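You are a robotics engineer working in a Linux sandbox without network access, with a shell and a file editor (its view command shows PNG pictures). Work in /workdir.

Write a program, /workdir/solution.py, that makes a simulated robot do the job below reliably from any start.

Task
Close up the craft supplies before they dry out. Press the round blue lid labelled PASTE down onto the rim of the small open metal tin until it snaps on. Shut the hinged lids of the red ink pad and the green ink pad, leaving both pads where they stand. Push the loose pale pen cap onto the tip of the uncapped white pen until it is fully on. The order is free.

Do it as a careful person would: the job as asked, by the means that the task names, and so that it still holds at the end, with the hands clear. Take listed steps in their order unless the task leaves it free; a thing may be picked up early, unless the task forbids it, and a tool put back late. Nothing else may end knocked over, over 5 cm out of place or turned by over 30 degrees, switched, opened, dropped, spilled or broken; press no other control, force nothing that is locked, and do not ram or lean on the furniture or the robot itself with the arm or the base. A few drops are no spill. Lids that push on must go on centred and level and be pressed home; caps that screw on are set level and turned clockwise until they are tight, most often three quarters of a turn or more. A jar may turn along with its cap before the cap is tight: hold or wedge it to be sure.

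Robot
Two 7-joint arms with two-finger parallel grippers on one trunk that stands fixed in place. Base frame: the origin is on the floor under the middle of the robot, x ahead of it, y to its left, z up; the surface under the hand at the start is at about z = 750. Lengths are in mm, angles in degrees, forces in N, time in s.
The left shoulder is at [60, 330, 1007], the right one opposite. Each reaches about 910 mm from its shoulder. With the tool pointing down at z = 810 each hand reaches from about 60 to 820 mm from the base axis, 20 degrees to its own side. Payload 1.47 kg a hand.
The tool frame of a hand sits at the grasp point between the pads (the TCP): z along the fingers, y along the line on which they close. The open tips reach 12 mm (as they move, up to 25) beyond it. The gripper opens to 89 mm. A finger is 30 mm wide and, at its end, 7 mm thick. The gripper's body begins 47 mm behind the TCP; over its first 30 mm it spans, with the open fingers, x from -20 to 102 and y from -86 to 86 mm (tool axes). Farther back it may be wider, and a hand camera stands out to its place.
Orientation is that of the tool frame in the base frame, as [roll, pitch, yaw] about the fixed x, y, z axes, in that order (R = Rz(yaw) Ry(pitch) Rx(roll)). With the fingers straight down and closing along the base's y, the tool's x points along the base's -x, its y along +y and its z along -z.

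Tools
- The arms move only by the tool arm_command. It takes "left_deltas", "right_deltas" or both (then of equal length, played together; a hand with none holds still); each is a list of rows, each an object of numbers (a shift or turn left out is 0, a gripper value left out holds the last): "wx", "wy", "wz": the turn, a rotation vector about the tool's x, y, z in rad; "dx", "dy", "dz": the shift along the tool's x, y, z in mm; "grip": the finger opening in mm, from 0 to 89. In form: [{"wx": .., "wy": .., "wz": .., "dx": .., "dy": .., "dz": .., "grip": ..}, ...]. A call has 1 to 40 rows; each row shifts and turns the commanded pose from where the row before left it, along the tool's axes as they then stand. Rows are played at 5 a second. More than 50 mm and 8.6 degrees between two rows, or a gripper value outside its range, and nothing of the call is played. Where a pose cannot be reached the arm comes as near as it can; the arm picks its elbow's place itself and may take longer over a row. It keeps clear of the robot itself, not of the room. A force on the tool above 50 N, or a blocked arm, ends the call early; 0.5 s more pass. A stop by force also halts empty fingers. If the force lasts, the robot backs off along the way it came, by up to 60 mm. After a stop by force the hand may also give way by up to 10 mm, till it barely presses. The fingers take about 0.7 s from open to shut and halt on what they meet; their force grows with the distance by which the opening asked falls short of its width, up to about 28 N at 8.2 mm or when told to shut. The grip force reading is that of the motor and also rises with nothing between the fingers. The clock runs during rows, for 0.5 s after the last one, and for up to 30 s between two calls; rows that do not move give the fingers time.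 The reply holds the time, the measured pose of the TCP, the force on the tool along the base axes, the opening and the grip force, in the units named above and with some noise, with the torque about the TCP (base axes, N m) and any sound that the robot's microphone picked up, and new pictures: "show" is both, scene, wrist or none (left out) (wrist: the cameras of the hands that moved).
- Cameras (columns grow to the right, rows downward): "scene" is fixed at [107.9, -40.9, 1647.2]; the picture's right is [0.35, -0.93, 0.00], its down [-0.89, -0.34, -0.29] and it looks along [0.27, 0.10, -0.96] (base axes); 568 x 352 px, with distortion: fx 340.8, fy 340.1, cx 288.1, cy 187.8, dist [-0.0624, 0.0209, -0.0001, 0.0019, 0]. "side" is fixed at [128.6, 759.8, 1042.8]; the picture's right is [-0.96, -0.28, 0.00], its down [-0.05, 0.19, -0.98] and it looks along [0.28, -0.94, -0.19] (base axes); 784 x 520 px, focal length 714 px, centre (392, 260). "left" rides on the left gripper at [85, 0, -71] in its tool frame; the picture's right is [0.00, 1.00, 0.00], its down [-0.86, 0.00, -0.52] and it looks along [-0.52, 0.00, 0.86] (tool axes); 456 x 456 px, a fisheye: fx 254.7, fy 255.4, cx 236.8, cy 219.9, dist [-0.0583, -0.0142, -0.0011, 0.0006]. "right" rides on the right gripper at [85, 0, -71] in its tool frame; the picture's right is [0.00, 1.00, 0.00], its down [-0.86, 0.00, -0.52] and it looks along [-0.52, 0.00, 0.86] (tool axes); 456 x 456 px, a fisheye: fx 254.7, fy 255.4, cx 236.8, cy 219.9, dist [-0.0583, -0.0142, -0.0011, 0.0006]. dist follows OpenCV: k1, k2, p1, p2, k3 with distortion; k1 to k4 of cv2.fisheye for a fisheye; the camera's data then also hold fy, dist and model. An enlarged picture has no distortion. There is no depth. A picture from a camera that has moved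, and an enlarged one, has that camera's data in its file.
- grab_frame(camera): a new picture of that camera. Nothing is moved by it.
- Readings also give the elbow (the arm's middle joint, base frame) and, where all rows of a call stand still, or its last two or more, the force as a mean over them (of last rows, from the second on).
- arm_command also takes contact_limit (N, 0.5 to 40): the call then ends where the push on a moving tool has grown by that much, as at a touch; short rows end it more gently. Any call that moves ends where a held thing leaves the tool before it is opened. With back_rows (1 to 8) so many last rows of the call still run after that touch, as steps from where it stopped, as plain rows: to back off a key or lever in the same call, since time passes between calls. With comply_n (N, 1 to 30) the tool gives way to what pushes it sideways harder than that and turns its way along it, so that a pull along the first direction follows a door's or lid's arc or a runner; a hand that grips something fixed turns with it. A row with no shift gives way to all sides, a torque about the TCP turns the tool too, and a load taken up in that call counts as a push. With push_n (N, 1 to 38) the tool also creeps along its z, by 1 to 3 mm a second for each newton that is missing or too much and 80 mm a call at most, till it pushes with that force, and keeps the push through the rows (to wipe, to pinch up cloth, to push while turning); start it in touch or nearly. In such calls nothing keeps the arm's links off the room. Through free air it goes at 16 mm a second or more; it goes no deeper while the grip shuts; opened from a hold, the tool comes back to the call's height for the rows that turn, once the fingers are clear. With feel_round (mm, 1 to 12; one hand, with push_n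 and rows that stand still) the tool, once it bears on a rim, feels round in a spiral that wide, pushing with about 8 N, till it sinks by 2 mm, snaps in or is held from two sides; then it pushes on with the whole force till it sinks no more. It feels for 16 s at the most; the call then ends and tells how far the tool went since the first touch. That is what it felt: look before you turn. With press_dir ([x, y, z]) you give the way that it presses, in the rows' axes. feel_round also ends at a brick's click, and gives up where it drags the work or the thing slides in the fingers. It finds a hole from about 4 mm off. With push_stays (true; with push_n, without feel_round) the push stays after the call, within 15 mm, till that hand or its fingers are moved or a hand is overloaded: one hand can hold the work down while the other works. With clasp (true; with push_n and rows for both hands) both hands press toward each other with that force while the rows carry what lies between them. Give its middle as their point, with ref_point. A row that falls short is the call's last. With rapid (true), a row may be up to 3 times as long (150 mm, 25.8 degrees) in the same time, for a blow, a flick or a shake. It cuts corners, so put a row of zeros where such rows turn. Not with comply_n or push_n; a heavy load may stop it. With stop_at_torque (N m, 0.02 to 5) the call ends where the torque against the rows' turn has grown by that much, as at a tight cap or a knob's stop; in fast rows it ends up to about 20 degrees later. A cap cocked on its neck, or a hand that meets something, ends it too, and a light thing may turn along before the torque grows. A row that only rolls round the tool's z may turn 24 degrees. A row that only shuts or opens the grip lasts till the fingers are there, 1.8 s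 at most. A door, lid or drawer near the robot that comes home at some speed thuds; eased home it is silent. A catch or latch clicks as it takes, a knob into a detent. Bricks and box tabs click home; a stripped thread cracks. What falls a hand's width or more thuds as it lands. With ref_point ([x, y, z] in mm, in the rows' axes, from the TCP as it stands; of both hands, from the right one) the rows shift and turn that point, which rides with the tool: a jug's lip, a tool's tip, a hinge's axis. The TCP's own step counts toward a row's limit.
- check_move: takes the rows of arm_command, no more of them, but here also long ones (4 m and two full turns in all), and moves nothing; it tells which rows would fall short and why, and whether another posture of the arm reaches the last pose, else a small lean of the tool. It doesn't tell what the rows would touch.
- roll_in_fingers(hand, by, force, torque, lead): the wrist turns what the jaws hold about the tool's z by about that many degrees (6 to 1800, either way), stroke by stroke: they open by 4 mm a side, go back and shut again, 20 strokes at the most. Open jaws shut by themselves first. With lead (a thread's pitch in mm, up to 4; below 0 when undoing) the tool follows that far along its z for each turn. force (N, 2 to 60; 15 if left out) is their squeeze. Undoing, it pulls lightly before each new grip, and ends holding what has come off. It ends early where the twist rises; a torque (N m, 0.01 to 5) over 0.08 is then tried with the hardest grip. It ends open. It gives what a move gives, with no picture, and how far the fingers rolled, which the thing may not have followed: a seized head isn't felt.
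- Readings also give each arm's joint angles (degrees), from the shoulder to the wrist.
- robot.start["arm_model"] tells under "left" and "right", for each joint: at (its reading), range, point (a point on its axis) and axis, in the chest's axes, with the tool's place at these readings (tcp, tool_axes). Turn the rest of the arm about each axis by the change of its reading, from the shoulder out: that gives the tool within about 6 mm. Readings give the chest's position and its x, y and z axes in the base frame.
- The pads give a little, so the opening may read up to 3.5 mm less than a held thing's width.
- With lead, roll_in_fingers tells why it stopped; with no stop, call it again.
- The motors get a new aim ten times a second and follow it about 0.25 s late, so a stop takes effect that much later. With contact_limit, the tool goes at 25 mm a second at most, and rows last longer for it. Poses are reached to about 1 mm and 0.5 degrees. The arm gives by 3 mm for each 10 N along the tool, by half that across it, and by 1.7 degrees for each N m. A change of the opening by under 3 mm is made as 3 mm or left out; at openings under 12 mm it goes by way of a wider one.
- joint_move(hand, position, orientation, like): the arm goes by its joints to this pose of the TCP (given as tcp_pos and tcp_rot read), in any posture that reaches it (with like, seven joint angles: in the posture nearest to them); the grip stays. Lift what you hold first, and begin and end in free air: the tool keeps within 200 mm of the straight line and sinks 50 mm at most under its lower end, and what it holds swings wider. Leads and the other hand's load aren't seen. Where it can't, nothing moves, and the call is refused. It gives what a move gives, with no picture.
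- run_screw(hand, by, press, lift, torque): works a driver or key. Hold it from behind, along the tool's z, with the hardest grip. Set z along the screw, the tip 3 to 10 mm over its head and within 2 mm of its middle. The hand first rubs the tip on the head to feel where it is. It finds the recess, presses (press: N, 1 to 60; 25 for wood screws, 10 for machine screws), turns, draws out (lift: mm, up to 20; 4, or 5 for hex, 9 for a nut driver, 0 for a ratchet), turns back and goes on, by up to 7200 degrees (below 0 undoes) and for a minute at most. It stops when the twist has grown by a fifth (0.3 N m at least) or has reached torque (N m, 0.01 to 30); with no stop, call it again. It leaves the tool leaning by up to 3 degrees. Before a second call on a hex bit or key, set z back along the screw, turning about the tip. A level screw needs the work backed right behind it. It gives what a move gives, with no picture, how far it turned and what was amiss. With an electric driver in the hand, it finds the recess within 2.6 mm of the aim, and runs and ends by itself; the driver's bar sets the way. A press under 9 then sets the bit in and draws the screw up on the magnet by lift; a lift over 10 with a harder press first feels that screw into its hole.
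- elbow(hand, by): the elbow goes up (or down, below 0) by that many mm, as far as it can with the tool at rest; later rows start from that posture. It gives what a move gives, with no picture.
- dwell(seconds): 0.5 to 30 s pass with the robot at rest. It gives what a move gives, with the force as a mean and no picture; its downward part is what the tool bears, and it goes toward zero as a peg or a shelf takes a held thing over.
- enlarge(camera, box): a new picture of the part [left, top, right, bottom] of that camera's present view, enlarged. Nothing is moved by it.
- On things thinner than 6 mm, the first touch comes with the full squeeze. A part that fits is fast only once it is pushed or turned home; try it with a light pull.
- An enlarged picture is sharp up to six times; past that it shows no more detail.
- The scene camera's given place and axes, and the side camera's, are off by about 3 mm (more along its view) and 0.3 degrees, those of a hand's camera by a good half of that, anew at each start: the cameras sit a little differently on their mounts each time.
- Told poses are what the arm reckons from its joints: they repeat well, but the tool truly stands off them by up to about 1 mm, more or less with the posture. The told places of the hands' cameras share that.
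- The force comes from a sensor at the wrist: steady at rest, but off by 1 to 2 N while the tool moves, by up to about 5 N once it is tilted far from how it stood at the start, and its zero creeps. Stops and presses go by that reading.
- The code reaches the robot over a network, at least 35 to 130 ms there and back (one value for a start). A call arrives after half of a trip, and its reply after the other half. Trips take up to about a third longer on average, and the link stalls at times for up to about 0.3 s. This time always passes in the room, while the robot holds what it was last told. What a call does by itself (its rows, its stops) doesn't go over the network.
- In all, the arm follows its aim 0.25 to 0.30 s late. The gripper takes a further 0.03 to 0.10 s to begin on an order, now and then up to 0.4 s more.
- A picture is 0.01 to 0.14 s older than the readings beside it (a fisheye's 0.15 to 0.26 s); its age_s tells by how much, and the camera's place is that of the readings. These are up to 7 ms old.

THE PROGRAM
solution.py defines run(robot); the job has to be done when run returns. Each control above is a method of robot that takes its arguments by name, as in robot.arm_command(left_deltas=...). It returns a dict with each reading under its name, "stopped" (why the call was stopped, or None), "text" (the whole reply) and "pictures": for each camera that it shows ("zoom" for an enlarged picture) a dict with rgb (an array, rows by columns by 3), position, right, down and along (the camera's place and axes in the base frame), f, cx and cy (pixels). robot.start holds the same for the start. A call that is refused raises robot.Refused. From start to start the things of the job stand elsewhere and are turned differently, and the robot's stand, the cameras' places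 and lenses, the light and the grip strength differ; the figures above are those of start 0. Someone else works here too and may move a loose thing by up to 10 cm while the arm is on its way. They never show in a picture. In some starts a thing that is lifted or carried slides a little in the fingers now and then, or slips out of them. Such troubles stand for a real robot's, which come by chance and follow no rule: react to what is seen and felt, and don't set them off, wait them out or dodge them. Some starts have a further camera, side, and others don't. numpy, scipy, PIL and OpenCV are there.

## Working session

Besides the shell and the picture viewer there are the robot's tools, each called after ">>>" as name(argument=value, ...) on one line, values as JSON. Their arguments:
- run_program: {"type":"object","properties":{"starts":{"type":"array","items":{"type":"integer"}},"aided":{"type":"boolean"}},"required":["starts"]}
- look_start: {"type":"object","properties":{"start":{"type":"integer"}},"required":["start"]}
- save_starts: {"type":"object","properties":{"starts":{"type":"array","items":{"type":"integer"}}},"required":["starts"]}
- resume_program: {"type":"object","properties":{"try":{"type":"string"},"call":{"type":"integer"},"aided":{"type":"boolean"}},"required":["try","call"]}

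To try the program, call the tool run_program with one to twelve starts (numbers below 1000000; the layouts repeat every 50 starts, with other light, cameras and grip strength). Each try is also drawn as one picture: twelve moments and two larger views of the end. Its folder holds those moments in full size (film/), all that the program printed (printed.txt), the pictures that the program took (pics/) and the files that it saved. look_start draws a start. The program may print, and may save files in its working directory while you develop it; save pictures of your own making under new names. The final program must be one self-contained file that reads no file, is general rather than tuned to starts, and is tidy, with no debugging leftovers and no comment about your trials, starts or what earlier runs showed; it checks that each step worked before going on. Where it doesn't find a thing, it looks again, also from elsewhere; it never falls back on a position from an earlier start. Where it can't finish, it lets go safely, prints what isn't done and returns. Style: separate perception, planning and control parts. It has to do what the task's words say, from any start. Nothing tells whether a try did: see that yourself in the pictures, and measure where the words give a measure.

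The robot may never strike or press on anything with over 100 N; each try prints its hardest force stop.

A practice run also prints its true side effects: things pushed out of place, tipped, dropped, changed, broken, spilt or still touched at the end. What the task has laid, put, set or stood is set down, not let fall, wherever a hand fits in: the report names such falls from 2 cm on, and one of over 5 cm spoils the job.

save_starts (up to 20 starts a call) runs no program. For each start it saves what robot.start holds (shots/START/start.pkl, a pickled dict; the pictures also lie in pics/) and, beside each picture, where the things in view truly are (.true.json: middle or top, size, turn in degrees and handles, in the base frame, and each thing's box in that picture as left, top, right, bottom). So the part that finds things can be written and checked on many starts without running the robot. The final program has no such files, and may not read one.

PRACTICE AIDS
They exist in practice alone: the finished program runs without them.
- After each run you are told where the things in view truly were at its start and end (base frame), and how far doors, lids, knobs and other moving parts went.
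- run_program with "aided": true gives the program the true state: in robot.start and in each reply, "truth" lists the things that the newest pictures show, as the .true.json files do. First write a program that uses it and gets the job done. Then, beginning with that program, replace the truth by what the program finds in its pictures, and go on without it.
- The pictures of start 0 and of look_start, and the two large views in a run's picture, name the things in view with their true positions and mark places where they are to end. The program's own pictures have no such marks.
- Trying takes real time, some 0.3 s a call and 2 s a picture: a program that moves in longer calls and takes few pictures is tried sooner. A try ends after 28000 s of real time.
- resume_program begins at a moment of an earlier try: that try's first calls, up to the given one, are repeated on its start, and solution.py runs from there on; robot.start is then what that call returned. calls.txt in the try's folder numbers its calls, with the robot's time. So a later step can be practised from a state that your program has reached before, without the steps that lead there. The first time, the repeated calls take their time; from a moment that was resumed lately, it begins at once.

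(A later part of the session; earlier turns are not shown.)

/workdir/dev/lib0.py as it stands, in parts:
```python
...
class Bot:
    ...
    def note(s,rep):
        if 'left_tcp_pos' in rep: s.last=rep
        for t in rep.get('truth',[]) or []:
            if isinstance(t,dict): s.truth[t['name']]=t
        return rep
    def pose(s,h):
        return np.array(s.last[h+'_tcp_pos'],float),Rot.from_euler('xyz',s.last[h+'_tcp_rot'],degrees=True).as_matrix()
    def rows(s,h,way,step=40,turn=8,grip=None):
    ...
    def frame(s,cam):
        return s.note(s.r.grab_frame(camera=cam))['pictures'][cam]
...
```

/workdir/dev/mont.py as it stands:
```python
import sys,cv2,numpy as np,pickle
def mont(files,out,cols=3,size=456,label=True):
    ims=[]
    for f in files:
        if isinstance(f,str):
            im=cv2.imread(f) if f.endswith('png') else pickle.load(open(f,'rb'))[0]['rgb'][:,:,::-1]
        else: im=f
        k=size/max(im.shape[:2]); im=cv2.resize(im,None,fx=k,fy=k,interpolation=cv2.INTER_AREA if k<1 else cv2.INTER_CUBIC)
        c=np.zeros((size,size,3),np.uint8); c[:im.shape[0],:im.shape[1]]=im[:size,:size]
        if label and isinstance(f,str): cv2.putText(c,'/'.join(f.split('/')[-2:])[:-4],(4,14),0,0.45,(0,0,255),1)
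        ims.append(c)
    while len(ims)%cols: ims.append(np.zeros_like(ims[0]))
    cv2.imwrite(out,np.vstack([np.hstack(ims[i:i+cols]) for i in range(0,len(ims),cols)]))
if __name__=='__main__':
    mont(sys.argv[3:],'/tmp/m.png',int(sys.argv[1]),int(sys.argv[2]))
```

>>> run_program(starts=[0], aided=true)

```text
start 0: the program ran to its end; ended at 86 s after 75 calls; force stops 0; side effects: none; picture: runs/008_start0/film.png
truly, at the start (base frame, mm): paste tin middle [602.0, -17.0, 761.0], turned -147.0 degrees; lid of the red ink pad middle [429.0, 250.0, 789.0], turned to 95.0 degrees (shut 0.0, open 125.0); lid of the green ink pad middle [428.0, -190.0, 789.0], turned to 95.0 degrees (shut 0.0, open 125.0); white pen middle [396.0, 58.0, 754.0], turned -102.0 degrees; green ink pad middle [390.0, -190.0, 756.0], turned -90.0 degrees; scrap of backing paper middle [535.0, -235.0, 751.0], its own corners [[515.0, -219.0, 752.0], [523.0, -258.0, 752.0], [555.0, -251.0, 751.0], [546.0, -212.0, 751.0]], 100% lying open; buy gifts sticker middle [567.0, -163.0, 753.0], its own corners [[566.0, -150.0, 753.0], [555.0, -179.0, 753.0], [568.0, -175.0, 753.0], [580.0, -146.0, 753.0]], 100% lying open; scrap of backing paper middle [560.0, -280.0, 751.0], its own corners [[544.0, -255.0, 752.0], [531.0, -273.0, 752.0], [576.0, -305.0, 753.0], [589.0, -287.0, 753.0]], 100% lying open; robin sticker middle [615.0, -191.0, 753.0], its own corners [[603.0, -181.0, 753.0], [604.0, -208.0, 753.0], [624.0, -205.0, 753.0], [625.0, -177.0, 753.0]], 100% lying open; bake cookies sticker middle [604.0, -139.0, 753.0], its own corners [[604.0, -124.0, 753.0], [590.0, -159.0, 753.0], [604.0, -153.0, 753.0], [618.0, -118.0, 753.0]], 100% lying open; sticker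 palette board middle [624.0, -171.0, 751.0], turned -117.0 degrees; holly sticker middle [636.0, -150.0, 753.0], its own corners [[627.0, -143.0, 753.0], [631.0, -166.0, 753.0], [640.0, -165.0, 753.0], [646.0, -137.0, 753.0]], 100% lying open; white pen cap middle [321.0, -95.0, 755.0], turned -180.0 degrees; paste tin lid middle [420.0, -20.0, 754.0], turned -90.0 degrees; fir tree sticker middle [653.0, -211.0, 753.0], its own corners [[640.0, -197.0, 753.0], [639.0, -216.0, 753.0], [666.0, -223.0, 753.0], [666.0, -206.0, 753.0]], 100% lying open; red ink pad middle [390.0, 250.0, 756.0], turned -90.0 degrees
truly, at the end (base frame, mm): paste tin middle [602.0, -17.0, 761.0], turned -147.0 degrees; lid of the red ink pad middle [429.0, 250.0, 789.0], turned to 95.0 degrees (shut 0.0, open 125.0); lid of the green ink pad middle [428.0, -190.0, 789.0], turned to 95.0 degrees (shut 0.0, open 125.0); white pen middle [372.0, 62.0, 754.0], turned -102.0 degrees; white pen cap middle [448.0, 48.0, 755.0], turned -101.0 degrees; paste tin lid middle [420.0, -20.0, 754.0], turned -90.0 degrees; red ink pad middle [390.0, 250.0, 756.0], turned -90.0 degrees; pink flower sticker middle [599.0, 225.0, 771.0], its own corners [[591.0, 238.0, 771.0], [587.0, 218.0, 770.0], [607.0, 213.0, 771.0], [610.0, 233.0, 771.0]], 100% lying open; leaf sticker middle [580.0, 251.0, 771.0], its own corners [[573.0, 264.0, 771.0], [573.0, 247.0, 770.0], [587.0, 237.0, 771.0], [586.0, 254.0, 771.0]], 100% lying open; buy gifts sticker middle [567.0, -163.0, 753.0], its own corners [[566.0, -150.0, 753.0], [555.0, -179.0, 753.0], [568.0, -175.0, 753.0], [580.0, -146.0, 753.0]], 100% lying open; bake cookies sticker middle [604.0, -139.0, 753.0], its own corners [[604.0, -124.0, 753.0], [590.0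, -159.0, 753.0], [604.0, -153.0, 753.0], [618.0, -118.0, 753.0]], 100% lying open; green ink pad middle [390.0, -190.0, 756.0], turned -90.0 degrees; green elastic of the sticker book middle [641.0, 202.0, 755.0], its own corners [[615.0, 192.0, 751.0], [619.0, 180.0, 751.0], [634.0, 188.0, 752.0], [678.0, 233.0, 759.0]], 61% lying open; leaf sticker middle [638.0, 240.0, 772.0], its own corners [[632.0, 249.0, 772.0], [631.0, 226.0, 771.0], [643.0, 232.0, 772.0], [644.0, 253.0, 772.0]], 100% lying open; amber flower sticker middle [608.0, 267.0, 771.0], its own corners [[598.0, 279.0, 771.0], [596.0, 258.0, 771.0], [622.0, 261.0, 772.0], [619.0, 276.0, 772.0]], 100% lying open; orange flower sticker middle [577.0, 294.0, 771.0], its own corners [[564.0, 302.0, 771.0], [562.0, 289.0, 771.0], [588.0, 285.0, 771.0], [586.0, 304.0, 771.0]], 100% lying open
truly, parts that move: lid of the red ink pad turns from 0 (shut) to 125 (open) degrees: 95 at the start, 95 to 95 on the way, 95 at the end; lid of the green ink pad turns from 0 (shut) to 125 (open) degrees: 95 at the start, 95 to 95 on the way, 95 at the end
.6 right go->[477.8  40.9 776.6] [479.4, 40.5, 776.6] [-180.0, -0.3, -12.1] F [4.2, -1.4, 2.4] w 9.5 28.0 
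62.6 left  [342.1, 69.4, 776.4] [179.8, 0.1, 168.1] F [-1.2, 0.8, 1.2] w 8.7 28.4 
      overlap 14.5 lat 1.1 dz 1.0
64.7 right go->[474.8  41.5 776.6] [477.6, 40.4, 776.8] [-179.9, -0.4, -12.2] F [5.4, -1.4, 2.0] w 9.5 27.7 
64.7 left  [341.4, 69.4, 776.5] [179.8, 0.2, 168.1] F [-2.5, 0.8, 1.9] w 8.7 27.5 
      overlap 16.5 lat 0.7 dz 1.0
66.7 right go->[471.9  42.1 776.6] [476.0, 40.8, 776.7] [-179.9, -0.6, -12.3] F [7.5, -1.9, 1.0] w 9.5 27.6 
66.7 left  [340.5, 70.0, 776.4] [179.8, 0.2, 168.0] F [-4.9, 1.3, 3.0] w 8.7 27.7 
      overlap 16.7 lat 1.7 dz 1.0
68.8 right go->[469.   42.7 776.6] [474.6, 40.6, 776.7] [-179.9, -0.8, -12.4] F [9.7, -2.0, 0.0] w 9.5 27.7 
68.8 left  [339.1, 69.8, 776.1] [179.7, 0.0, 167.9] F [-7.1, 1.6, 3.7] w 8.7 27.5 
      overlap 16.5 lat 0.7 dz 1.0
70.8 right go->[466.   43.4 776.6] [472.9, 40.1, 776.8] [-179.8, -1.0, -12.6] F [12.1, -1.8, -0.6] w 9.5 27.6 
70.8 left  [337.6, 70.2, 776.0] [179.7, -0.3, 167.8] F [-9.5, 1.5, 4.7] w 8.7 27.6 
      overlap 16.5 lat 0.7 dz 1.0
72.9 right go->[463.1  44.  776.6] [471.0, 40.1, 776.7] [-179.9, -1.2, -12.7] F [15.2, -2.4, -1.1] w 9.5 27.9 
72.9 left  [336.3, 70.3, 776.0] [179.7, -0.6, 167.7] F [-12.2, 2.1, 6.3] w 8.7 28.3 
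      overlap 16.3 lat -0.3 dz 1.0
75.0 right go->[460.2  44.6 776.6] [470.3, 40.0, 777.1] [-179.8, -1.4, -12.9] F [17.2, -3.1, -0.4] w 9.5 28.0 
75.0 left  [335.5, 70.5, 775.8] [179.6, -0.7, 167.6] F [-13.4, 2.3, 6.9] w 8.7 27.5 
      overlap 17.3 lat -0.5 dz 1.0
77.0 right go->[457.2  45.2 776.6] [468.6, 39.8, 777.1] [-179.7, -1.6, -13.0] F [19.0, -3.5, -1.7] w 9.5 28.3 
77.0 left  [334.6, 70.8, 775.8] [179.6, -0.9, 167.5] F [-15.6, 2.6, 8.3] w 8.7 28.1 
      overlap 16.3 lat -0.3 dz 1.0
79.1 right go->[454.3  45.9 776.6] [467.4, 40.3, 777.2] [-179.7, -1.8, -13.1] F [21.8, -4.3, -2.5] w 9.5 27.6 
79.1 left  [333.2, 71.1, 776.0] [179.5, -1.2, 167.5] F [-18.5, 3.3, 9.7] w 8.7 27.3 
      overlap 16.3 lat -0.3 dz 1.0
81.2 right go->[451.3  46.5 776.6] [466.1, 39.9, 777.9] [-179.7, -2.0, -13.2] F [24.0, -4.3, -2.6] w 9.5 28.4 
81.2 left  [332.2, 71.1, 776.0] [179.5, -1.3, 167.4] F [-20.3, 3.6, 10.5] w 8.7 27.9 
      overlap 16.3 lat -0.3 dz 2.0
84.0 right back [449.5, 47.2, 855.6] [-179.9, -0.1, -12.0] F [0.5, -0.1, -0.4] w 29.6 0.0 
85.3 left back [341.8, 69.4, 856.6] [179.9, 0.0, 168.1] F [-0.8, 0.6, -0.2] w 29.6 0.1 
      overlap 14.8 lat 2.1 dz 1.0
```

```bash
cd /workdir; cut -c1-150 runs/008_start0/printed.txt | grep -n "overlap" | head -8; cd runs/008_start0; python3 ../../dev/mont.py 3 540 tip.pkl whole.pkl mouth.pkl both.pkl touch.pkl pushed.pkl
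```

```text
28:      overlap -8.8 lat 2.0 dz 2.0
30:      overlap -4.9 lat 1.2 dz 2.0
33:      overlap -3.7 lat 1.9 dz 2.0
36:      overlap -0.8 lat 1.3 dz 2.0
39:      overlap 2.6 lat 2.6 dz 2.0
42:      overlap 6.5 lat 1.8 dz 2.0
45:      overlap 8.7 lat 2.4 dz 2.0
48:      overlap 11.6 lat 1.8 dz 1.0
```

View /tmp/m.png

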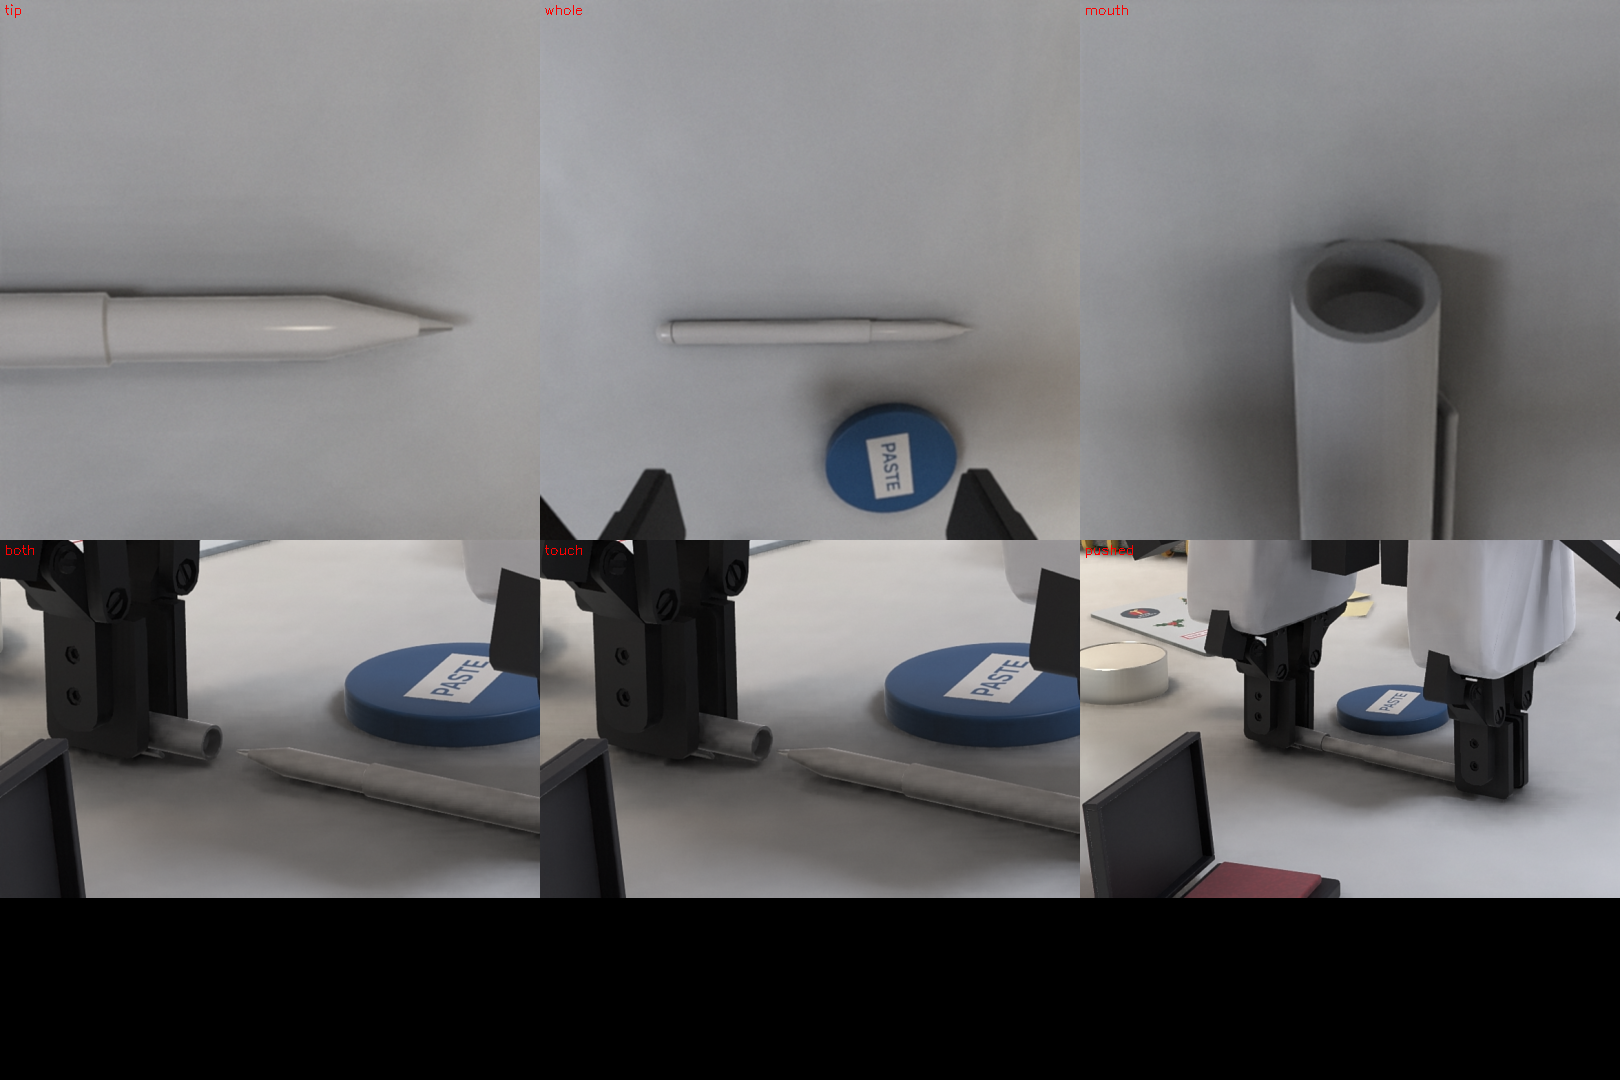

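```bash
cd /workdir; sed -n 30,62p runs/008_start0/calls.txt | cut -c1-150; cut -c1-150 runs/008_start0/printed.txt | sed -n 20,52p
```

```text
30 46.6 s grab_frame
31 46.6 s enlarge
32 48.0 s arm_command
33 48.0 s grab_frame
34 48.1 s grab_frame
35 48.2 s enlarge
36 50.2 s arm_command
37 50.3 s grab_frame
38 52.3 s arm_command
39 52.3 s grab_frame
40 54.3 s arm_command
41 54.4 s grab_frame
42 56.4 s arm_command
43 56.5 s grab_frame
44 58.5 s arm_command
45 58.5 s grab_frame
46 60.5 s arm_command
47 60.6 s grab_frame
48 62.6 s arm_command
49 62.6 s grab_frame
50 64.7 s arm_command
51 64.7 s grab_frame
52 66.7 s arm_command
53 66.8 s grab_frame
54 68.8 s arm_command
55 68.8 s grab_frame
56 70.8 s arm_command
57 70.9 s grab_frame
58 72.9 s arm_command
59 73.0 s grab_frame
60 75.0 s arm_command
61 75.0 s grab_frame
62 77.0 s arm_command
37.0 right go->[501.6  35.5 809. ] [502.5, 35.8, 808.0] [-179.9, -0.2, -90.0] F [0.1, 0.2, 0.1] w 9.5 27.9 
39.0 right go->[501.6  35.5 809. ] [501.5, 36.0, 808.6] [-179.9, -0.3, -12.1] F [0.6, 0.3, 0.2] w 9.5 28.5 
40.6 right go->[501.6  35.5 776. ] [502.6, 36.2, 776.6] [-179.8, -0.3, -12.3] F [0.9, 0.2, 1.9] w 9.5 27.8 
41.9 left grip 30 [419.6, 299.8, 1000.4] [179.9, 0.0, -179.8] F [-0.1, -0.1, -0.3] w 30.0 0.0 
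43.7 left jm [341.7, 68.8, 875.5] [179.8, -0.1, 168.0] F [0.0, 0.0, -0.1] w 30.0 0.0 
    q [  43.   -9.    0.  143.   -0.   46. -149.] [41.7, -8.5, 1.2, 142.5, 0.0, 46.2, -149.2] [66.0, 323.9, 1305.1]
45.1 left go->[342.2  69.4 776. ] [342.1, 69.3, 776.0] [179.8, -0.1, 168.1] F [-0.2, 0.0, 0.0] w 30.0 0.0 
46.3 left grip 0 [342.1, 69.3, 776.0] [179.8, -0.1, 168.1] F [-0.1, 0.1, -0.2] w 8.7 28.1 
      overlap -8.8 lat 2.0 dz 2.0
48.0 right go->[443.  48. 776.] [498.3, 36.5, 776.6] [179.9, 0.0, -12.0] F [-0.5, -0.1, 1.2] w 9.5 27.8 stopped in row 4 (right hand): CONTACT
      overlap -4.9 lat 1.2 dz 2.0
50.2 right go->[495.4  37.1 776.6] [497.3, 37.2, 776.5] [-180.0, -0.2, -12.1] F [1.9, -0.6, 2.4] w 9.5 28.0 
50.2 left  [342.1, 69.3, 776.0] [179.8, -0.1, 168.1] F [-0.1, 0.0, -0.1] w 8.7 27.8 
      overlap -3.7 lat 1.9 dz 2.0
52.3 right go->[492.4  37.7 776.6] [494.1, 37.6, 776.6] [-180.0, -0.2, -12.0] F [1.8, -0.9, 2.8] w 9.5 28.2 
52.3 left  [342.1, 69.3, 776.0] [179.8, -0.1, 168.1] F [-0.4, 0.2, 0.4] w 8.7 28.0 
      overlap -0.8 lat 1.3 dz 2.0
54.3 right go->[489.5  38.4 776.6] [491.1, 38.4, 776.7] [-180.0, -0.2, -12.0] F [1.8, -1.2, 2.6] w 9.5 27.5 
54.3 left  [342.1, 69.3, 776.0] [179.8, -0.1, 168.1] F [-0.3, 0.2, -0.2] w 8.7 28.2 
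      overlap 2.6 lat 2.6 dz 2.0
56.4 right go->[486.6  39.  776.6] [487.4, 39.4, 776.6] [-180.0, -0.1, -12.0] F [2.0, -0.1, 2.6] w 9.5 27.6 
56.4 left  [342.1, 69.3, 776.0] [179.8, -0.1, 168.1] F [-0.3, 0.2, 0.0] w 8.7 28.0 
      overlap 6.5 lat 1.8 dz 2.0
58.5 right go->[483.6  39.6 776.6] [485.3, 39.8, 776.6] [-180.0, -0.2, -12.0] F [2.5, -0.7, 2.8] w 9.5 28.2 
58.5 left  [342.1, 69.4, 776.0] [179.8, 0.0, 168.1] F [-0.3, 0.2, 0.2] w 8.7 27.5 
      overlap 8.7 lat 2.4 dz 2.0
60.5 right go->[480.7  40.2 776.6] [482.4, 40.3, 776.6] [-180.0, -0.2, -12.0] F [3.2, -1.3, 2.9] w 9.5 27.7 
60.5 left  [342.1, 69.4, 776.2] [179.8, 0.0, 168.1] F [-0.6, 0.4, 0.4] w 8.7 27.4 
      overlap 11.6 lat 1.8 dz 1.0
62.6 right go->[477.8  40.9 776.6] [479.4, 40.5, 776.6] [-180.0, -0.3, -12.1] F [4.2, -1.4, 2.4] w 9.5 28.0 
62.6 left  [342.1, 69.4, 776.4] [179.8, 0.1, 168.1] F [-1.2, 0.8, 1.2] w 8.7 28.4 
      overlap 14.5 lat 1.1 dz 1.0
64.7 right go->[474.8  41.5 776.6] [477.6, 40.4, 776.8] [-179.9, -0.4, -12.2] F [5.4, -1.4, 2.0] w 9.5 27.7 
```

```bash
cd /workdir; cat > dev/e7.py <<'EOF'
def run(robot):
    b=Bot(robot)
    d=np.array([np.cos(np.radians(-12)),np.sin(np.radians(-12)),0])
    def rel():
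        b.frame('scene'); c=np.array(b.truth['white pen cap']['centre']); p=np.array(b.truth['white pen']['centre'])
        return 'ov %.1f lat %.1f dz %.1f tilt %s %s'%(92-(c-p)@d,(c-p)@np.cross([0,0,1],d),(c-p)[2],b.truth['white pen cap']['tilt'],b.truth['white pen']['tilt'])
    def do(tag,rows,h='right',**kw):
        r=b.note(robot.arm_command(**{h+'_deltas':rows+[{'dx':0}]*2},**kw))
        print(tag,r['right_force'],r['left_force'],[l for l in r['text'].split('\n') if 'heard' in l],r['stopped'],rel())
    do('still',[])
    for tag,k,a in [('up','dz',-1),('side','dy',1)]:
        for s in [1,1,1,-1,-1,-1,-1,-1,-1,1,1,1]:
            if k=='dz' and 0: pass
            do(tag+str(s),[{k:a*s/2}]*2)
    for s in [1,-1,-1,1]:
        do('yaw%d'%s,[{'wz':s*0.02}]*3,ref_point=[-33,0,21])
    for s in [1,-1,-1,1]:
        do('pitch%d'%s,[{'wy':s*0.02}]*3,ref_point=[-33,0,21])
    for i in range(14):
        do('push',[{'dx':-1}]*3)
EOF
cat dev/lib0.py dev/e7.py > solution.py
```

```text
(no output)
```

>>> resume_program(try="runs/008_start0", call=54, aided=true)

```text
start 0: the program ran to its end; ended at 142 s after 94 calls; force stops 0; side effects: white pen is still touched; white pen cap is still touched; picture: runs/009_start0/film.png
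truly, at the start (base frame, mm): paste tin middle [602.0, -17.0, 761.0], turned -147.0 degrees; lid of the red ink pad middle [429.0, 250.0, 789.0], turned to 95.0 degrees (shut 0.0, open 125.0); lid of the green ink pad middle [428.0, -190.0, 789.0], turned to 95.0 degrees (shut 0.0, open 125.0); white pen middle [396.0, 58.0, 754.0], turned -102.0 degrees; green ink pad middle [390.0, -190.0, 756.0], turned -90.0 degrees; scrap of backing paper middle [535.0, -235.0, 751.0], its own corners [[515.0, -219.0, 752.0], [523.0, -258.0, 752.0], [555.0, -251.0, 751.0], [546.0, -212.0, 751.0]], 100% lying open; buy gifts sticker middle [567.0, -163.0, 753.0], its own corners [[566.0, -150.0, 753.0], [555.0, -179.0, 753.0], [568.0, -175.0, 753.0], [580.0, -146.0, 753.0]], 100% lying open; scrap of backing paper middle [560.0, -280.0, 751.0], its own corners [[544.0, -255.0, 752.0], [531.0, -273.0, 752.0], [576.0, -305.0, 753.0], [589.0, -287.0, 753.0]], 100% lying open; robin sticker middle [615.0, -191.0, 753.0], its own corners [[603.0, -181.0, 753.0], [604.0, -208.0, 753.0], [624.0, -205.0, 753.0], [625.0, -177.0, 753.0]], 100% lying open; bake cookies sticker middle [604.0, -139.0, 753.0], its own corners [[604.0, -124.0, 753.0], [590.0, -159.0, 753.0], [604.0, -153.0, 753.0], [618.0, -118.0, 753.0]], 100% lying open; sticker palette board middle [624.0, -171.0, 751.0], turned -117.0 degrees; holly sticker middle [636.0, -150.0, 753.0], its own corners [[627.0, -143.0, 753.0], [631.0, -166.0, 753.0], [640.0, -165.0, 753.0], [646.0, -137.0, 753.0]], 100% lying open; white pen cap middle [321.0, -95.0, 755.0], turned -180.0 degrees; paste tin lid middle [420.0, -20.0, 754.0], turned -90.0 degrees; fir tree sticker middle [653.0, -211.0, 753.0], its own corners [[640.0, -197.0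, 753.0], [639.0, -216.0, 753.0], [666.0, -223.0, 753.0], [666.0, -206.0, 753.0]], 100% lying open; red ink pad middle [390.0, 250.0, 756.0], turned -90.0 degrees
truly, at the end (base frame, mm): paste tin middle [602.0, -17.0, 761.0], turned -147.0 degrees; lid of the red ink pad middle [429.0, 250.0, 789.0], turned to 95.0 degrees (shut 0.0, open 125.0); lid of the green ink pad middle [428.0, -190.0, 789.0], turned to 95.0 degrees (shut 0.0, open 125.0); white pen middle [388.0, 58.0, 756.0], turned -98.0 degrees; white pen cap middle [435.0, 48.0, 756.0], turned -101.0 degrees; paste tin lid middle [420.0, -20.0, 754.0], turned -90.0 degrees; red ink pad middle [390.0, 250.0, 756.0], turned -90.0 degrees; pink flower sticker middle [599.0, 225.0, 771.0], its own corners [[591.0, 238.0, 771.0], [587.0, 218.0, 770.0], [607.0, 213.0, 771.0], [610.0, 233.0, 771.0]], 100% lying open; green ink pad middle [390.0, -190.0, 756.0], turned -90.0 degrees; buy gifts sticker middle [567.0, -163.0, 753.0], its own corners [[566.0, -150.0, 753.0], [555.0, -179.0, 753.0], [568.0, -175.0, 753.0], [580.0, -146.0, 753.0]], 100% lying open; leaf sticker middle [580.0, 251.0, 771.0], its own corners [[573.0, 264.0, 771.0], [573.0, 247.0, 770.0], [587.0, 237.0, 771.0], [586.0, 254.0, 771.0]], 100% lying open; bake cookies sticker middle [604.0, -139.0, 753.0], its own corners [[604.0, -124.0, 753.0], [590.0, -159.0, 753.0], [604.0, -153.0, 753.0], [618.0, -118.0, 753.0]], 100% lying open; green elastic of the sticker book middle [641.0, 202.0, 755.0], its own corners [[615.0, 192.0, 751.0], [619.0, 180.0, 751.0], [634.0, 188.0, 752.0], [678.0, 233.0, 759.0]], 61% lying open; leaf sticker middle [638.0, 240.0, 772.0], its own corners [[632.0, 249.0, 772.0], [631.0, 226.0, 771.0], [643.0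, 232.0, 772.0], [644.0, 253.0, 772.0]], 100% lying open; amber flower sticker middle [608.0, 267.0, 771.0], its own corners [[598.0, 279.0, 771.0], [596.0, 258.0, 771.0], [622.0, 261.0, 772.0], [619.0, 276.0, 772.0]], 100% lying open; holly sticker middle [636.0, -150.0, 753.0], its own corners [[627.0, -143.0, 753.0], [631.0, -166.0, 753.0], [640.0, -165.0, 753.0], [646.0, -137.0, 753.0]], 100% lying open
truly, parts that move: lid of the red ink pad turns from 0 (shut) to 125 (open) degrees: 95 at the start, 95 to 95 on the way, 95 at the end; lid of the green ink pad turns from 0 (shut) to 125 (open) degrees: 95 at the start, 95 to 95 on the way, 95 at the end
 1.0 tilt 89 89
side-1 [7.3, -1.9, 0.6] [-8.5, 1.0, 4.0] [] None ov 16.5 lat 0.7 dz 1.0 tilt 89 89
side-1 [7.8, -2.7, 0.6] [-8.4, 1.0, 3.9] [] None ov 16.5 lat 0.7 dz 1.0 tilt 89 89
side-1 [7.5, -3.4, 1.2] [-8.3, 1.1, 3.9] [] None ov 16.5 lat 0.7 dz 1.0 tilt 89 89
side-1 [7.9, -4.2, 1.6] [-8.2, 1.2, 4.0] [] None ov 16.5 lat 0.7 dz 1.0 tilt 89 89
side-1 [6.5, -4.9, 2.4] [-8.0, 1.5, 4.1] [] None ov 15.5 lat 0.9 dz 1.0 tilt 90 89
side1 [7.4, -3.4, 1.5] [-7.9, 1.6, 4.1] [] None ov 15.5 lat 0.9 dz 1.0 tilt 89 89
side1 [8.7, -1.5, 0.0] [-7.9, 1.7, 4.2] [] None ov 15.5 lat 0.9 dz 1.0 tilt 89 89
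side1 [8.5, -1.6, 0.2] [-7.9, 1.8, 4.3] [] None ov 15.5 lat 0.9 dz 1.0 tilt 89 89
yaw1 [7.5, -2.2, 2.1] [-8.1, 1.8, 4.2] [] None ov 16.1 lat -1.2 dz 1.0 tilt 90 89
yaw-1 [7.8, -2.3, 0.6] [-7.8, 1.6, 4.1] [] None ov 16.3 lat -0.3 dz 1.0 tilt 90 89
yaw-1 [9.1, -1.4, 0.4] [-7.8, 1.6, 4.1] [] None ov 15.7 lat 1.9 dz 1.0 tilt 89 89
yaw1 [8.2, -1.2, 0.2] [-8.0, 1.6, 4.3] [] None ov 16.5 lat 0.7 dz 1.0 tilt 89 89
pitch1 [8.7, -1.4, 0.1] [-8.1, 1.7, 4.3] [] None ov 16.5 lat 0.7 dz 2.0 tilt 86 90
pitch-1 [7.5, -2.7, 1.9] [-8.3, 1.7, 4.2] [] None ov 16.5 lat 0.7 dz 1.0 tilt 90 89
pitch-1 [6.9, -3.3, 5.7] [-8.2, 1.8, 4.1] [] None ov 15.5 lat 0.9 dz 1.0 tilt 93 88
pitch1 [0.7, -0.9, 3.4] [0.6, 1.3, -0.3] [] None ov 25.7 lat 0.8 dz 0.0 tilt 90 89
push [1.9, -1.6, 2.9] [-0.7, 1.4, 0.6] [] None ov 27.9 lat 1.4 dz 0.0 tilt 90 89
push [1.9, -1.4, 3.1] [-1.5, 1.1, 1.1] [] None ov 31.0 lat 1.7 dz 0.0 tilt 90 89
push [1.9, -1.6, 3.4] [-0.4, 0.5, -0.2] [] None ov 34.0 lat 1.1 dz 0.0 tilt 90 89
push [2.3, -1.8, 3.1] [-0.7, 0.9, -0.2] [] None ov 36.9 lat 0.5 dz 0.0 tilt 90 89
push [3.0, -2.1, 2.4] [-1.5, 1.4, 0.2] [] None ov 39.1 lat 1.0 dz 0.0 tilt 90 89
push [3.4, -2.5, 2.7] [-1.9, 1.0, -0.2] [] None ov 42.2 lat 1.4 dz 0.0 tilt 90 89
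push [5.4, -2.2, 2.4] [-4.2, 1.5, 1.1] [] None ov 43.2 lat 1.2 dz 0.0 tilt 90 89
push [7.2, -1.7, 1.2] [-5.3, 1.8, 1.8] [] None ov 43.0 lat 0.2 dz 0.0 tilt 90 89
push [8.9, -2.9, 1.5] [-7.3, 2.2, 3.5] ['heard: snap'] None ov 44.2 lat 1.0 dz 0.0 tilt 90 89
push [11.1, -3.6, 1.7] [-9.4, 3.0, 3.8] [] None ov 44.2 lat 1.0 dz 0.0 tilt 89 89
push [14.1, -3.2, 1.0] [-12.0, 3.0, 5.2] [] None ov 44.2 lat 1.0 dz 0.0 tilt 89 89
push [16.5, -4.4, 0.8] [-14.9, 3.8, 6.9] [] None ov 44.2 lat 1.0 dz 0.0 tilt 89 89
push [19.5, -3.3, -2.3] [-17.1, 3.9, 7.7] [] None ov 44.2 lat 1.0 dz 0.0 tilt 89 89
push [22.0, -5.3, 0.8] [-18.5, 4.3, 6.3] [] None ov 43.9 lat -0.0 dz 0.0 tilt 89 89
```

```bash
cd /workdir; cat > dev/e8.py <<'EOF'
def run(robot):
    b=Bot(robot)
    d=np.array([np.cos(np.radians(-12)),np.sin(np.radians(-12)),0]); n=np.cross([0,0,1],d)
    def rel():
        b.frame('scene'); c=np.array(b.truth['white pen cap']['centre']); p=np.array(b.truth['white pen']['centre'])
        return 'ov %.1f lat %.1f dz %.1f tilt %s %s'%(92-(c-p)@d,(c-p)@n,(c-p)[2],b.truth['white pen cap']['tilt'],b.truth['white pen']['tilt'])
    def do(rows,h='right',**kw):
        return b.note(robot.arm_command(**{h+'_deltas':rows},**kw))
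    def gap():
        v=b.pose('right')[0]-b.pose('left')[0]; return np.array([v@d,v@n,v[2]])
    b.note(robot.arm_command(left_deltas=[{'dz':-4}]*3+[{'dz':0}]*2,right_deltas=[{'dz':-4}]*3+[{'dz':0}]*2))
    print(rel(),gap()); g0=gap(); home=b.pose('right'); b.cmd['right']=home
    for dz in [0,-1,-2,-3,-4]:
        for dy in [1,0,-1,-2,-3]:
            do(b.rows('right',[(home[0]+n*dy+[0,0,dz],None)])+[{'dz':0}])
            r=do([{'dx':-3}]*13+[{'dz':0}],contact_limit=3)
            g=gap()
            print(dz,dy,'ov %.1f'%(g0[0]-g[0]-8.8),(g-g0)[1:].round(1),r['left_force'],'STOP' if r['stopped'] else '')
            b.cmd['right']=b.pose('right')
            do(b.rows('right',[(home[0]+n*dy+[0,0,dz],home[1])],step=8))
        print(rel())
EOF
cat dev/lib0.py dev/e8.py > solution.py
```

```text
(no output)
```

>>> resume_program(try="runs/008_start0", call=26, aided=true)

```text
start 0: the program ran to its end; ended at 181 s after 82 calls; force stops 0; side effects: white pen is still touched; white pen cap is still touched; picture: runs/010_start0/film.png
truly, at the start (base frame, mm): paste tin middle [602.0, -17.0, 761.0], turned -147.0 degrees; lid of the red ink pad middle [429.0, 250.0, 789.0], turned to 95.0 degrees (shut 0.0, open 125.0); lid of the green ink pad middle [428.0, -190.0, 789.0], turned to 95.0 degrees (shut 0.0, open 125.0); white pen middle [396.0, 58.0, 754.0], turned -102.0 degrees; green ink pad middle [390.0, -190.0, 756.0], turned -90.0 degrees; scrap of backing paper middle [535.0, -235.0, 751.0], its own corners [[515.0, -219.0, 752.0], [523.0, -258.0, 752.0], [555.0, -251.0, 751.0], [546.0, -212.0, 751.0]], 100% lying open; buy gifts sticker middle [567.0, -163.0, 753.0], its own corners [[566.0, -150.0, 753.0],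 [555.0, -179.0, 753.0], [568.0, -175.0, 753.0], [580.0, -146.0, 753.0]], 100% lying open; scrap of backing paper middle [560.0, -280.0, 751.0], its own corners [[544.0, -255.0, 752.0], [531.0, -273.0, 752.0], [576.0, -305.0, 753.0], [589.0, -287.0, 753.0]], 100% lying open; robin sticker middle [615.0, -191.0, 753.0], its own corners [[603.0, -181.0, 753.0], [604.0, -208.0, 753.0], [624.0, -205.0, 753.0], [625.0, -177.0, 753.0]], 100% lying open; bake cookies sticker middle [604.0, -139.0, 753.0], its own corners [[604.0, -124.0, 753.0], [590.0, -159.0, 753.0], [604.0, -153.0, 753.0], [618.0, -118.0, 753.0]], 100% lying open; sticker palette board middle [624.0, -171.0, 751.0], turned -117.0 degrees; holly sticker middle [636.0, -150.0, 753.0], its own corners [[627.0, -143.0, 753.0], [631.0, -166.0, 753.0], [640.0, -165.0, 753.0], [646.0, -137.0, 753.0]], 100% lying open; white pen cap middle [321.0, -95.0, 755.0], turned -180.0 degrees; paste tin lid middle [420.0, -20.0, 754.0], turned -90.0 degrees; fir tree sticker middle [653.0, -211.0, 753.0], its own corners [[640.0, -197.0, 753.0], [639.0, -216.0, 753.0], [666.0, -223.0, 753.0], [666.0, -206.0, 753.0]], 100% lying open; red ink pad middle [390.0, 250.0, 756.0], turned -90.0 degrees
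truly, at the end (base frame, mm): paste tin middle [602.0, -17.0, 761.0], turned -147.0 degrees; lid of the red ink pad middle [429.0, 250.0, 789.0], turned to 95.0 degrees (shut 0.0, open 125.0); lid of the green ink pad middle [428.0, -190.0, 789.0], turned to 95.0 degrees (shut 0.0, open 125.0); white pen middle [385.0, 62.0, 765.0], turned -103.0 degrees; white pen cap middle [467.0, 45.0, 757.0], turned 91.0 degrees; paste tin lid middle [420.0, -20.0, 754.0], turned -90.0 degrees; red ink pad middle [390.0, 250.0, 756.0], turned -90.0 degrees; bake cookies sticker middle [604.0, -139.0, 753.0], its own corners [[604.0, -124.0, 753.0], [590.0, -159.0, 753.0], [604.0, -153.0, 753.0], [618.0, -118.0, 753.0]], 100% lying open; buy gifts sticker middle [567.0, -163.0, 753.0], its own corners [[566.0, -150.0, 753.0], [555.0, -179.0, 753.0], [568.0, -175.0, 753.0], [580.0, -146.0, 753.0]], 100% lying open; pink flower sticker middle [599.0, 225.0, 771.0], its own corners [[591.0, 238.0, 771.0], [587.0, 218.0, 770.0], [607.0, 213.0, 771.0], [610.0, 233.0, 771.0]], 100% lying open; green elastic of the sticker book middle [641.0, 202.0, 755.0], its own corners [[615.0, 192.0, 751.0], [619.0, 180.0, 751.0], [634.0, 188.0, 752.0], [678.0, 233.0, 759.0]], 61% lying open; holly sticker middle [636.0, -150.0, 753.0], its own corners [[627.0, -143.0, 753.0], [631.0, -166.0, 753.0], [640.0, -165.0, 753.0], [646.0, -137.0, 753.0]], 100% lying open; leaf sticker middle [580.0, 251.0, 771.0], its own corners [[573.0, 264.0, 771.0], [573.0, 247.0, 770.0], [587.0, 237.0, 771.0], [586.0, 254.0, 771.0]], 100% lying open; sticker palette board middle [624.0, -171.0, 751.0], turned -117.0 degrees; leaf sticker middle [638.0, 240.0, 772.0], its own corners [[632.0, 249.0, 772.0], [631.0,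 226.0, 771.0], [643.0, 232.0, 772.0], [644.0, 253.0, 772.0]], 100% lying open; green ink pad middle [390.0, -190.0, 756.0], turned -90.0 degrees
truly, parts that move: lid of the red ink pad turns from 0 (shut) to 125 (open) degrees: 95 at the start, 95 to 95 on the way, 95 at the end; lid of the green ink pad turns from 0 (shut) to 125 (open) degrees: 95 at the start, 95 to 95 on the way, 95 at the end
ov -8.8 lat 2.0 dz 0.0 tilt 90 90 [164.17415225   0.54564933  -0.8       ]
0 1 ov 16.6 [0.  0.2] [-0.4, 0.7, -0.2] STOP
0 0 ov 16.3 [-0.1  0.1] [-0.7, 0.1, -0.1] STOP
0 -1 ov 16.5 [-1.1  0.2] [-0.9, -0.1, 0.2] STOP
0 -2 ov 16.5 [-1.9  0.2] [-0.7, -0.3, 0.1] STOP
0 -3 ov 16.4 [-1.9 -0.1] [-0.7, -0.5, 0.0] STOP
ov -13.3 lat -0.1 dz 0.0 tilt 90 90
-1 1 ov 16.6 [ 0.4 -0.3] [-0.3, 1.5, 0.0] STOP
-1 0 ov 16.5 [-1.1  0.1] [-0.8, 0.6, 0.5] STOP
-1 -1 ov 25.5 [-0.8 -0.6] [-0.1, 0.0, -0.2] 
-1 -2 ov 25.9 [-2.9  0.4] [0.0, 0.3, -0.3] 
-1 -3 ov 25.0 [-2.7  0.2] [-0.1, 0.2, -0.3] 
ov -14.5 lat -0.9 dz -7.0 tilt 79 90
-2 1 ov 25.9 [ 0.7 -1.6] [0.0, 0.1, -0.2] 
-2 0 ov 25.1 [-0.7 -1. ] [0.0, 0.1, -0.3] 
-2 -1 ov 25.9 [-1.4 -1.5] [0.2, 0.5, -0.1] 
-2 -2 ov 17.3 [-3.1 -0.9] [-0.8, 0.0, -0.2] STOP
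-2 -3 ov 17.4 [-2.9 -1.6] [-0.7, 0.1, 0.0] STOP
ov 20.4 lat -0.1 dz -11.0 tilt 90 90
-3 1 ov 17.6 [ 0.8 -1.7] [-0.9, -0.2, -0.3] STOP
-3 0 ov 17.2 [-0.9 -1.6] [-0.7, -0.1, -0.1] STOP
-3 -1 ov 17.4 [-2.4 -2.3] [-1.2, 0.0, 0.0] STOP
-3 -2 ov 17.2 [-4.  -1.8] [-0.7, 0.1, 0.1] STOP
-3 -3 ov 17.7 [-3.7 -1.5] [-1.0, 0.2, -0.2] STOP
ov 11.2 lat -0.2 dz -10.0 tilt 90 90
-4 1 ov 17.6 [-0.4 -2. ] [-1.3, 0.1, 0.0] 
-4 0 ov -16.1 [-1.1 -2.2] [0.1, 0.0, -0.2] STOP
-4 -1 ov -16.9 [-2.9 -2. ] [0.1, 0.0, -0.2] STOP
-4 -2 ov -16.8 [-2.3 -2.3] [0.1, 0.1, -0.3] STOP
-4 -3 ov -17.0 [-3.5 -2.4] [0.0, 0.1, -0.2] STOP
ov 8.3 lat 0.4 dz -8.0 tilt 94 90
```

```bash
cd /workdir; sed -n 20,30p runs/008_start0/calls.txt; cat runs/010_start0/printed.txt
```

```text
20 37.0 s arm_command
21 39.0 s arm_command
22 40.6 s arm_command
23 41.9 s arm_command
24 43.7 s joint_move
25 45.1 s arm_command
26 46.3 s arm_command
27 46.3 s grab_frame
28 46.4 s grab_frame
29 46.5 s grab_frame
30 46.6 s grab_frame
ov -8.8 lat 2.0 dz 0.0 tilt 90 90 [164.17415225   0.54564933  -0.8       ]
0 1 ov 16.6 [0.  0.2] [-0.4, 0.7, -0.2] STOP
0 0 ov 16.3 [-0.1  0.1] [-0.7, 0.1, -0.1] STOP
0 -1 ov 16.5 [-1.1  0.2] [-0.9, -0.1, 0.2] STOP
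0 -2 ov 16.5 [-1.9  0.2] [-0.7, -0.3, 0.1] STOP
0 -3 ov 16.4 [-1.9 -0.1] [-0.7, -0.5, 0.0] STOP
ov -13.3 lat -0.1 dz 0.0 tilt 90 90
-1 1 ov 16.6 [ 0.4 -0.3] [-0.3, 1.5, 0.0] STOP
-1 0 ov 16.5 [-1.1  0.1] [-0.8, 0.6, 0.5] STOP
-1 -1 ov 25.5 [-0.8 -0.6] [-0.1, 0.0, -0.2] 
-1 -2 ov 25.9 [-2.9  0.4] [0.0, 0.3, -0.3] 
-1 -3 ov 25.0 [-2.7  0.2] [-0.1, 0.2, -0.3] 
ov -14.5 lat -0.9 dz -7.0 tilt 79 90
-2 1 ov 25.9 [ 0.7 -1.6] [0.0, 0.1, -0.2] 
-2 0 ov 25.1 [-0.7 -1. ] [0.0, 0.1, -0.3] 
-2 -1 ov 25.9 [-1.4 -1.5] [0.2, 0.5, -0.1] 
-2 -2 ov 17.3 [-3.1 -0.9] [-0.8, 0.0, -0.2] STOP
-2 -3 ov 17.4 [-2.9 -1.6] [-0.7, 0.1, 0.0] STOP
ov 20.4 lat -0.1 dz -11.0 tilt 90 90
-3 1 ov 17.6 [ 0.8 -1.7] [-0.9, -0.2, -0.3] STOP
-3 0 ov 17.2 [-0.9 -1.6] [-0.7, -0.1, -0.1] STOP
-3 -1 ov 17.4 [-2.4 -2.3] [-1.2, 0.0, 0.0] STOP
-3 -2 ov 17.2 [-4.  -1.8] [-0.7, 0.1, 0.1] STOP
-3 -3 ov 17.7 [-3.7 -1.5] [-1.0, 0.2, -0.2] STOP
ov 11.2 lat -0.2 dz -10.0 tilt 90 90
-4 1 ov 17.6 [-0.4 -2. ] [-1.3, 0.1, 0.0] 
-4 0 ov -16.1 [-1.1 -2.2] [0.1, 0.0, -0.2] STOP
-4 -1 ov -16.9 [-2.9 -2. ] [0.1, 0.0, -0.2] STOP
-4 -2 ov -16.8 [-2.3 -2.3] [0.1, 0.1, -0.3] STOP
-4 -3 ov -17.0 [-3.5 -2.4] [0.0, 0.1, -0.2] STOP
ov 8.3 lat 0.4 dz -8.0 tilt 94 90
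```

```bash
cd /workdir; cat > dev/e9.py <<'EOF'
def run(robot):
    b=Bot(robot)
    d=np.array([np.cos(np.radians(-12)),np.sin(np.radians(-12)),0]); n=np.cross([0,0,1],d)
    def rel():
        b.frame('scene'); c=np.array(b.truth['white pen cap']['centre']); p=np.array(b.truth['white pen']['centre'])
        return 'ov %.1f lat %.1f dz %.1f tilt %s %s'%(92-(c-p)@d,(c-p)@n,(c-p)[2],b.truth['white pen cap']['tilt'],b.truth['white pen']['tilt'])
    def do(rows,h='right',**kw):
        return b.note(robot.arm_command(**{h+'_deltas':rows},**kw))
    def gap():
        v=b.pose('right')[0]-b.pose('left')[0]; return np.array([v@d,v@n,v[2]])
    print(rel(),gap()); g0=gap(); home=b.pose('right'); b.cmd['right']=home
    M=np.array([-33,0,21.])
    def at(adv,dy,dz,yaw=0,pitch=0):
        R=home[1]@Rot.from_rotvec(np.radians([0,pitch,yaw])).as_matrix()
        m=home[0]+home[1]@M-d*adv+n*dy+[0,0,dz]
        return (m-R@M,R)
    W={'yaw':[(3,0),(6,0),(3,0),(0,0),(-3,0),(-6,0),(-3,0),(0,0)],
       'pitch':[(0,2),(0,4),(0,6),(0,4),(0,2),(0,0)],
       'half':[(2.5,0),(5,0),(3.5,3.5),(0,5),(-3.5,3.5),(-5,0),(-2.5,0),(0,0)]}
    rng=np.random.default_rng(0)
    for k in range(5):
        dy=rng.uniform(-3,1); dz=rng.uniform(0.3,1.5)
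        for name,w in W.items():
            do(b.rows('right',[at(5,dy,dz)],step=10)+[{'dz':0}])
            adv=8.8+16.5+4
            r=do(b.rows('right',[at(adv,dy,dz)],step=3)+[{'dz':0}]*3); log=[round(-np.dot(r['left_force'],d),1)]
            for i in range(3):
                if log[-1]<1: break
                r=do(b.rows('right',[at(adv,dy,dz,*a) for a in w])+[{'dz':0}]*3); log.append(round(-np.dot(r['left_force'],d),1))
            print('%.1f %.1f'%(dy,dz),name,[float(x) for x in log],'ov %.1f'%(g0[0]-gap()[0]-8.8),r['right_force'],r['stopped'])
        print(rel())
EOF
cat dev/lib0.py dev/e9.py > solution.py
```

```text
(no output)
```

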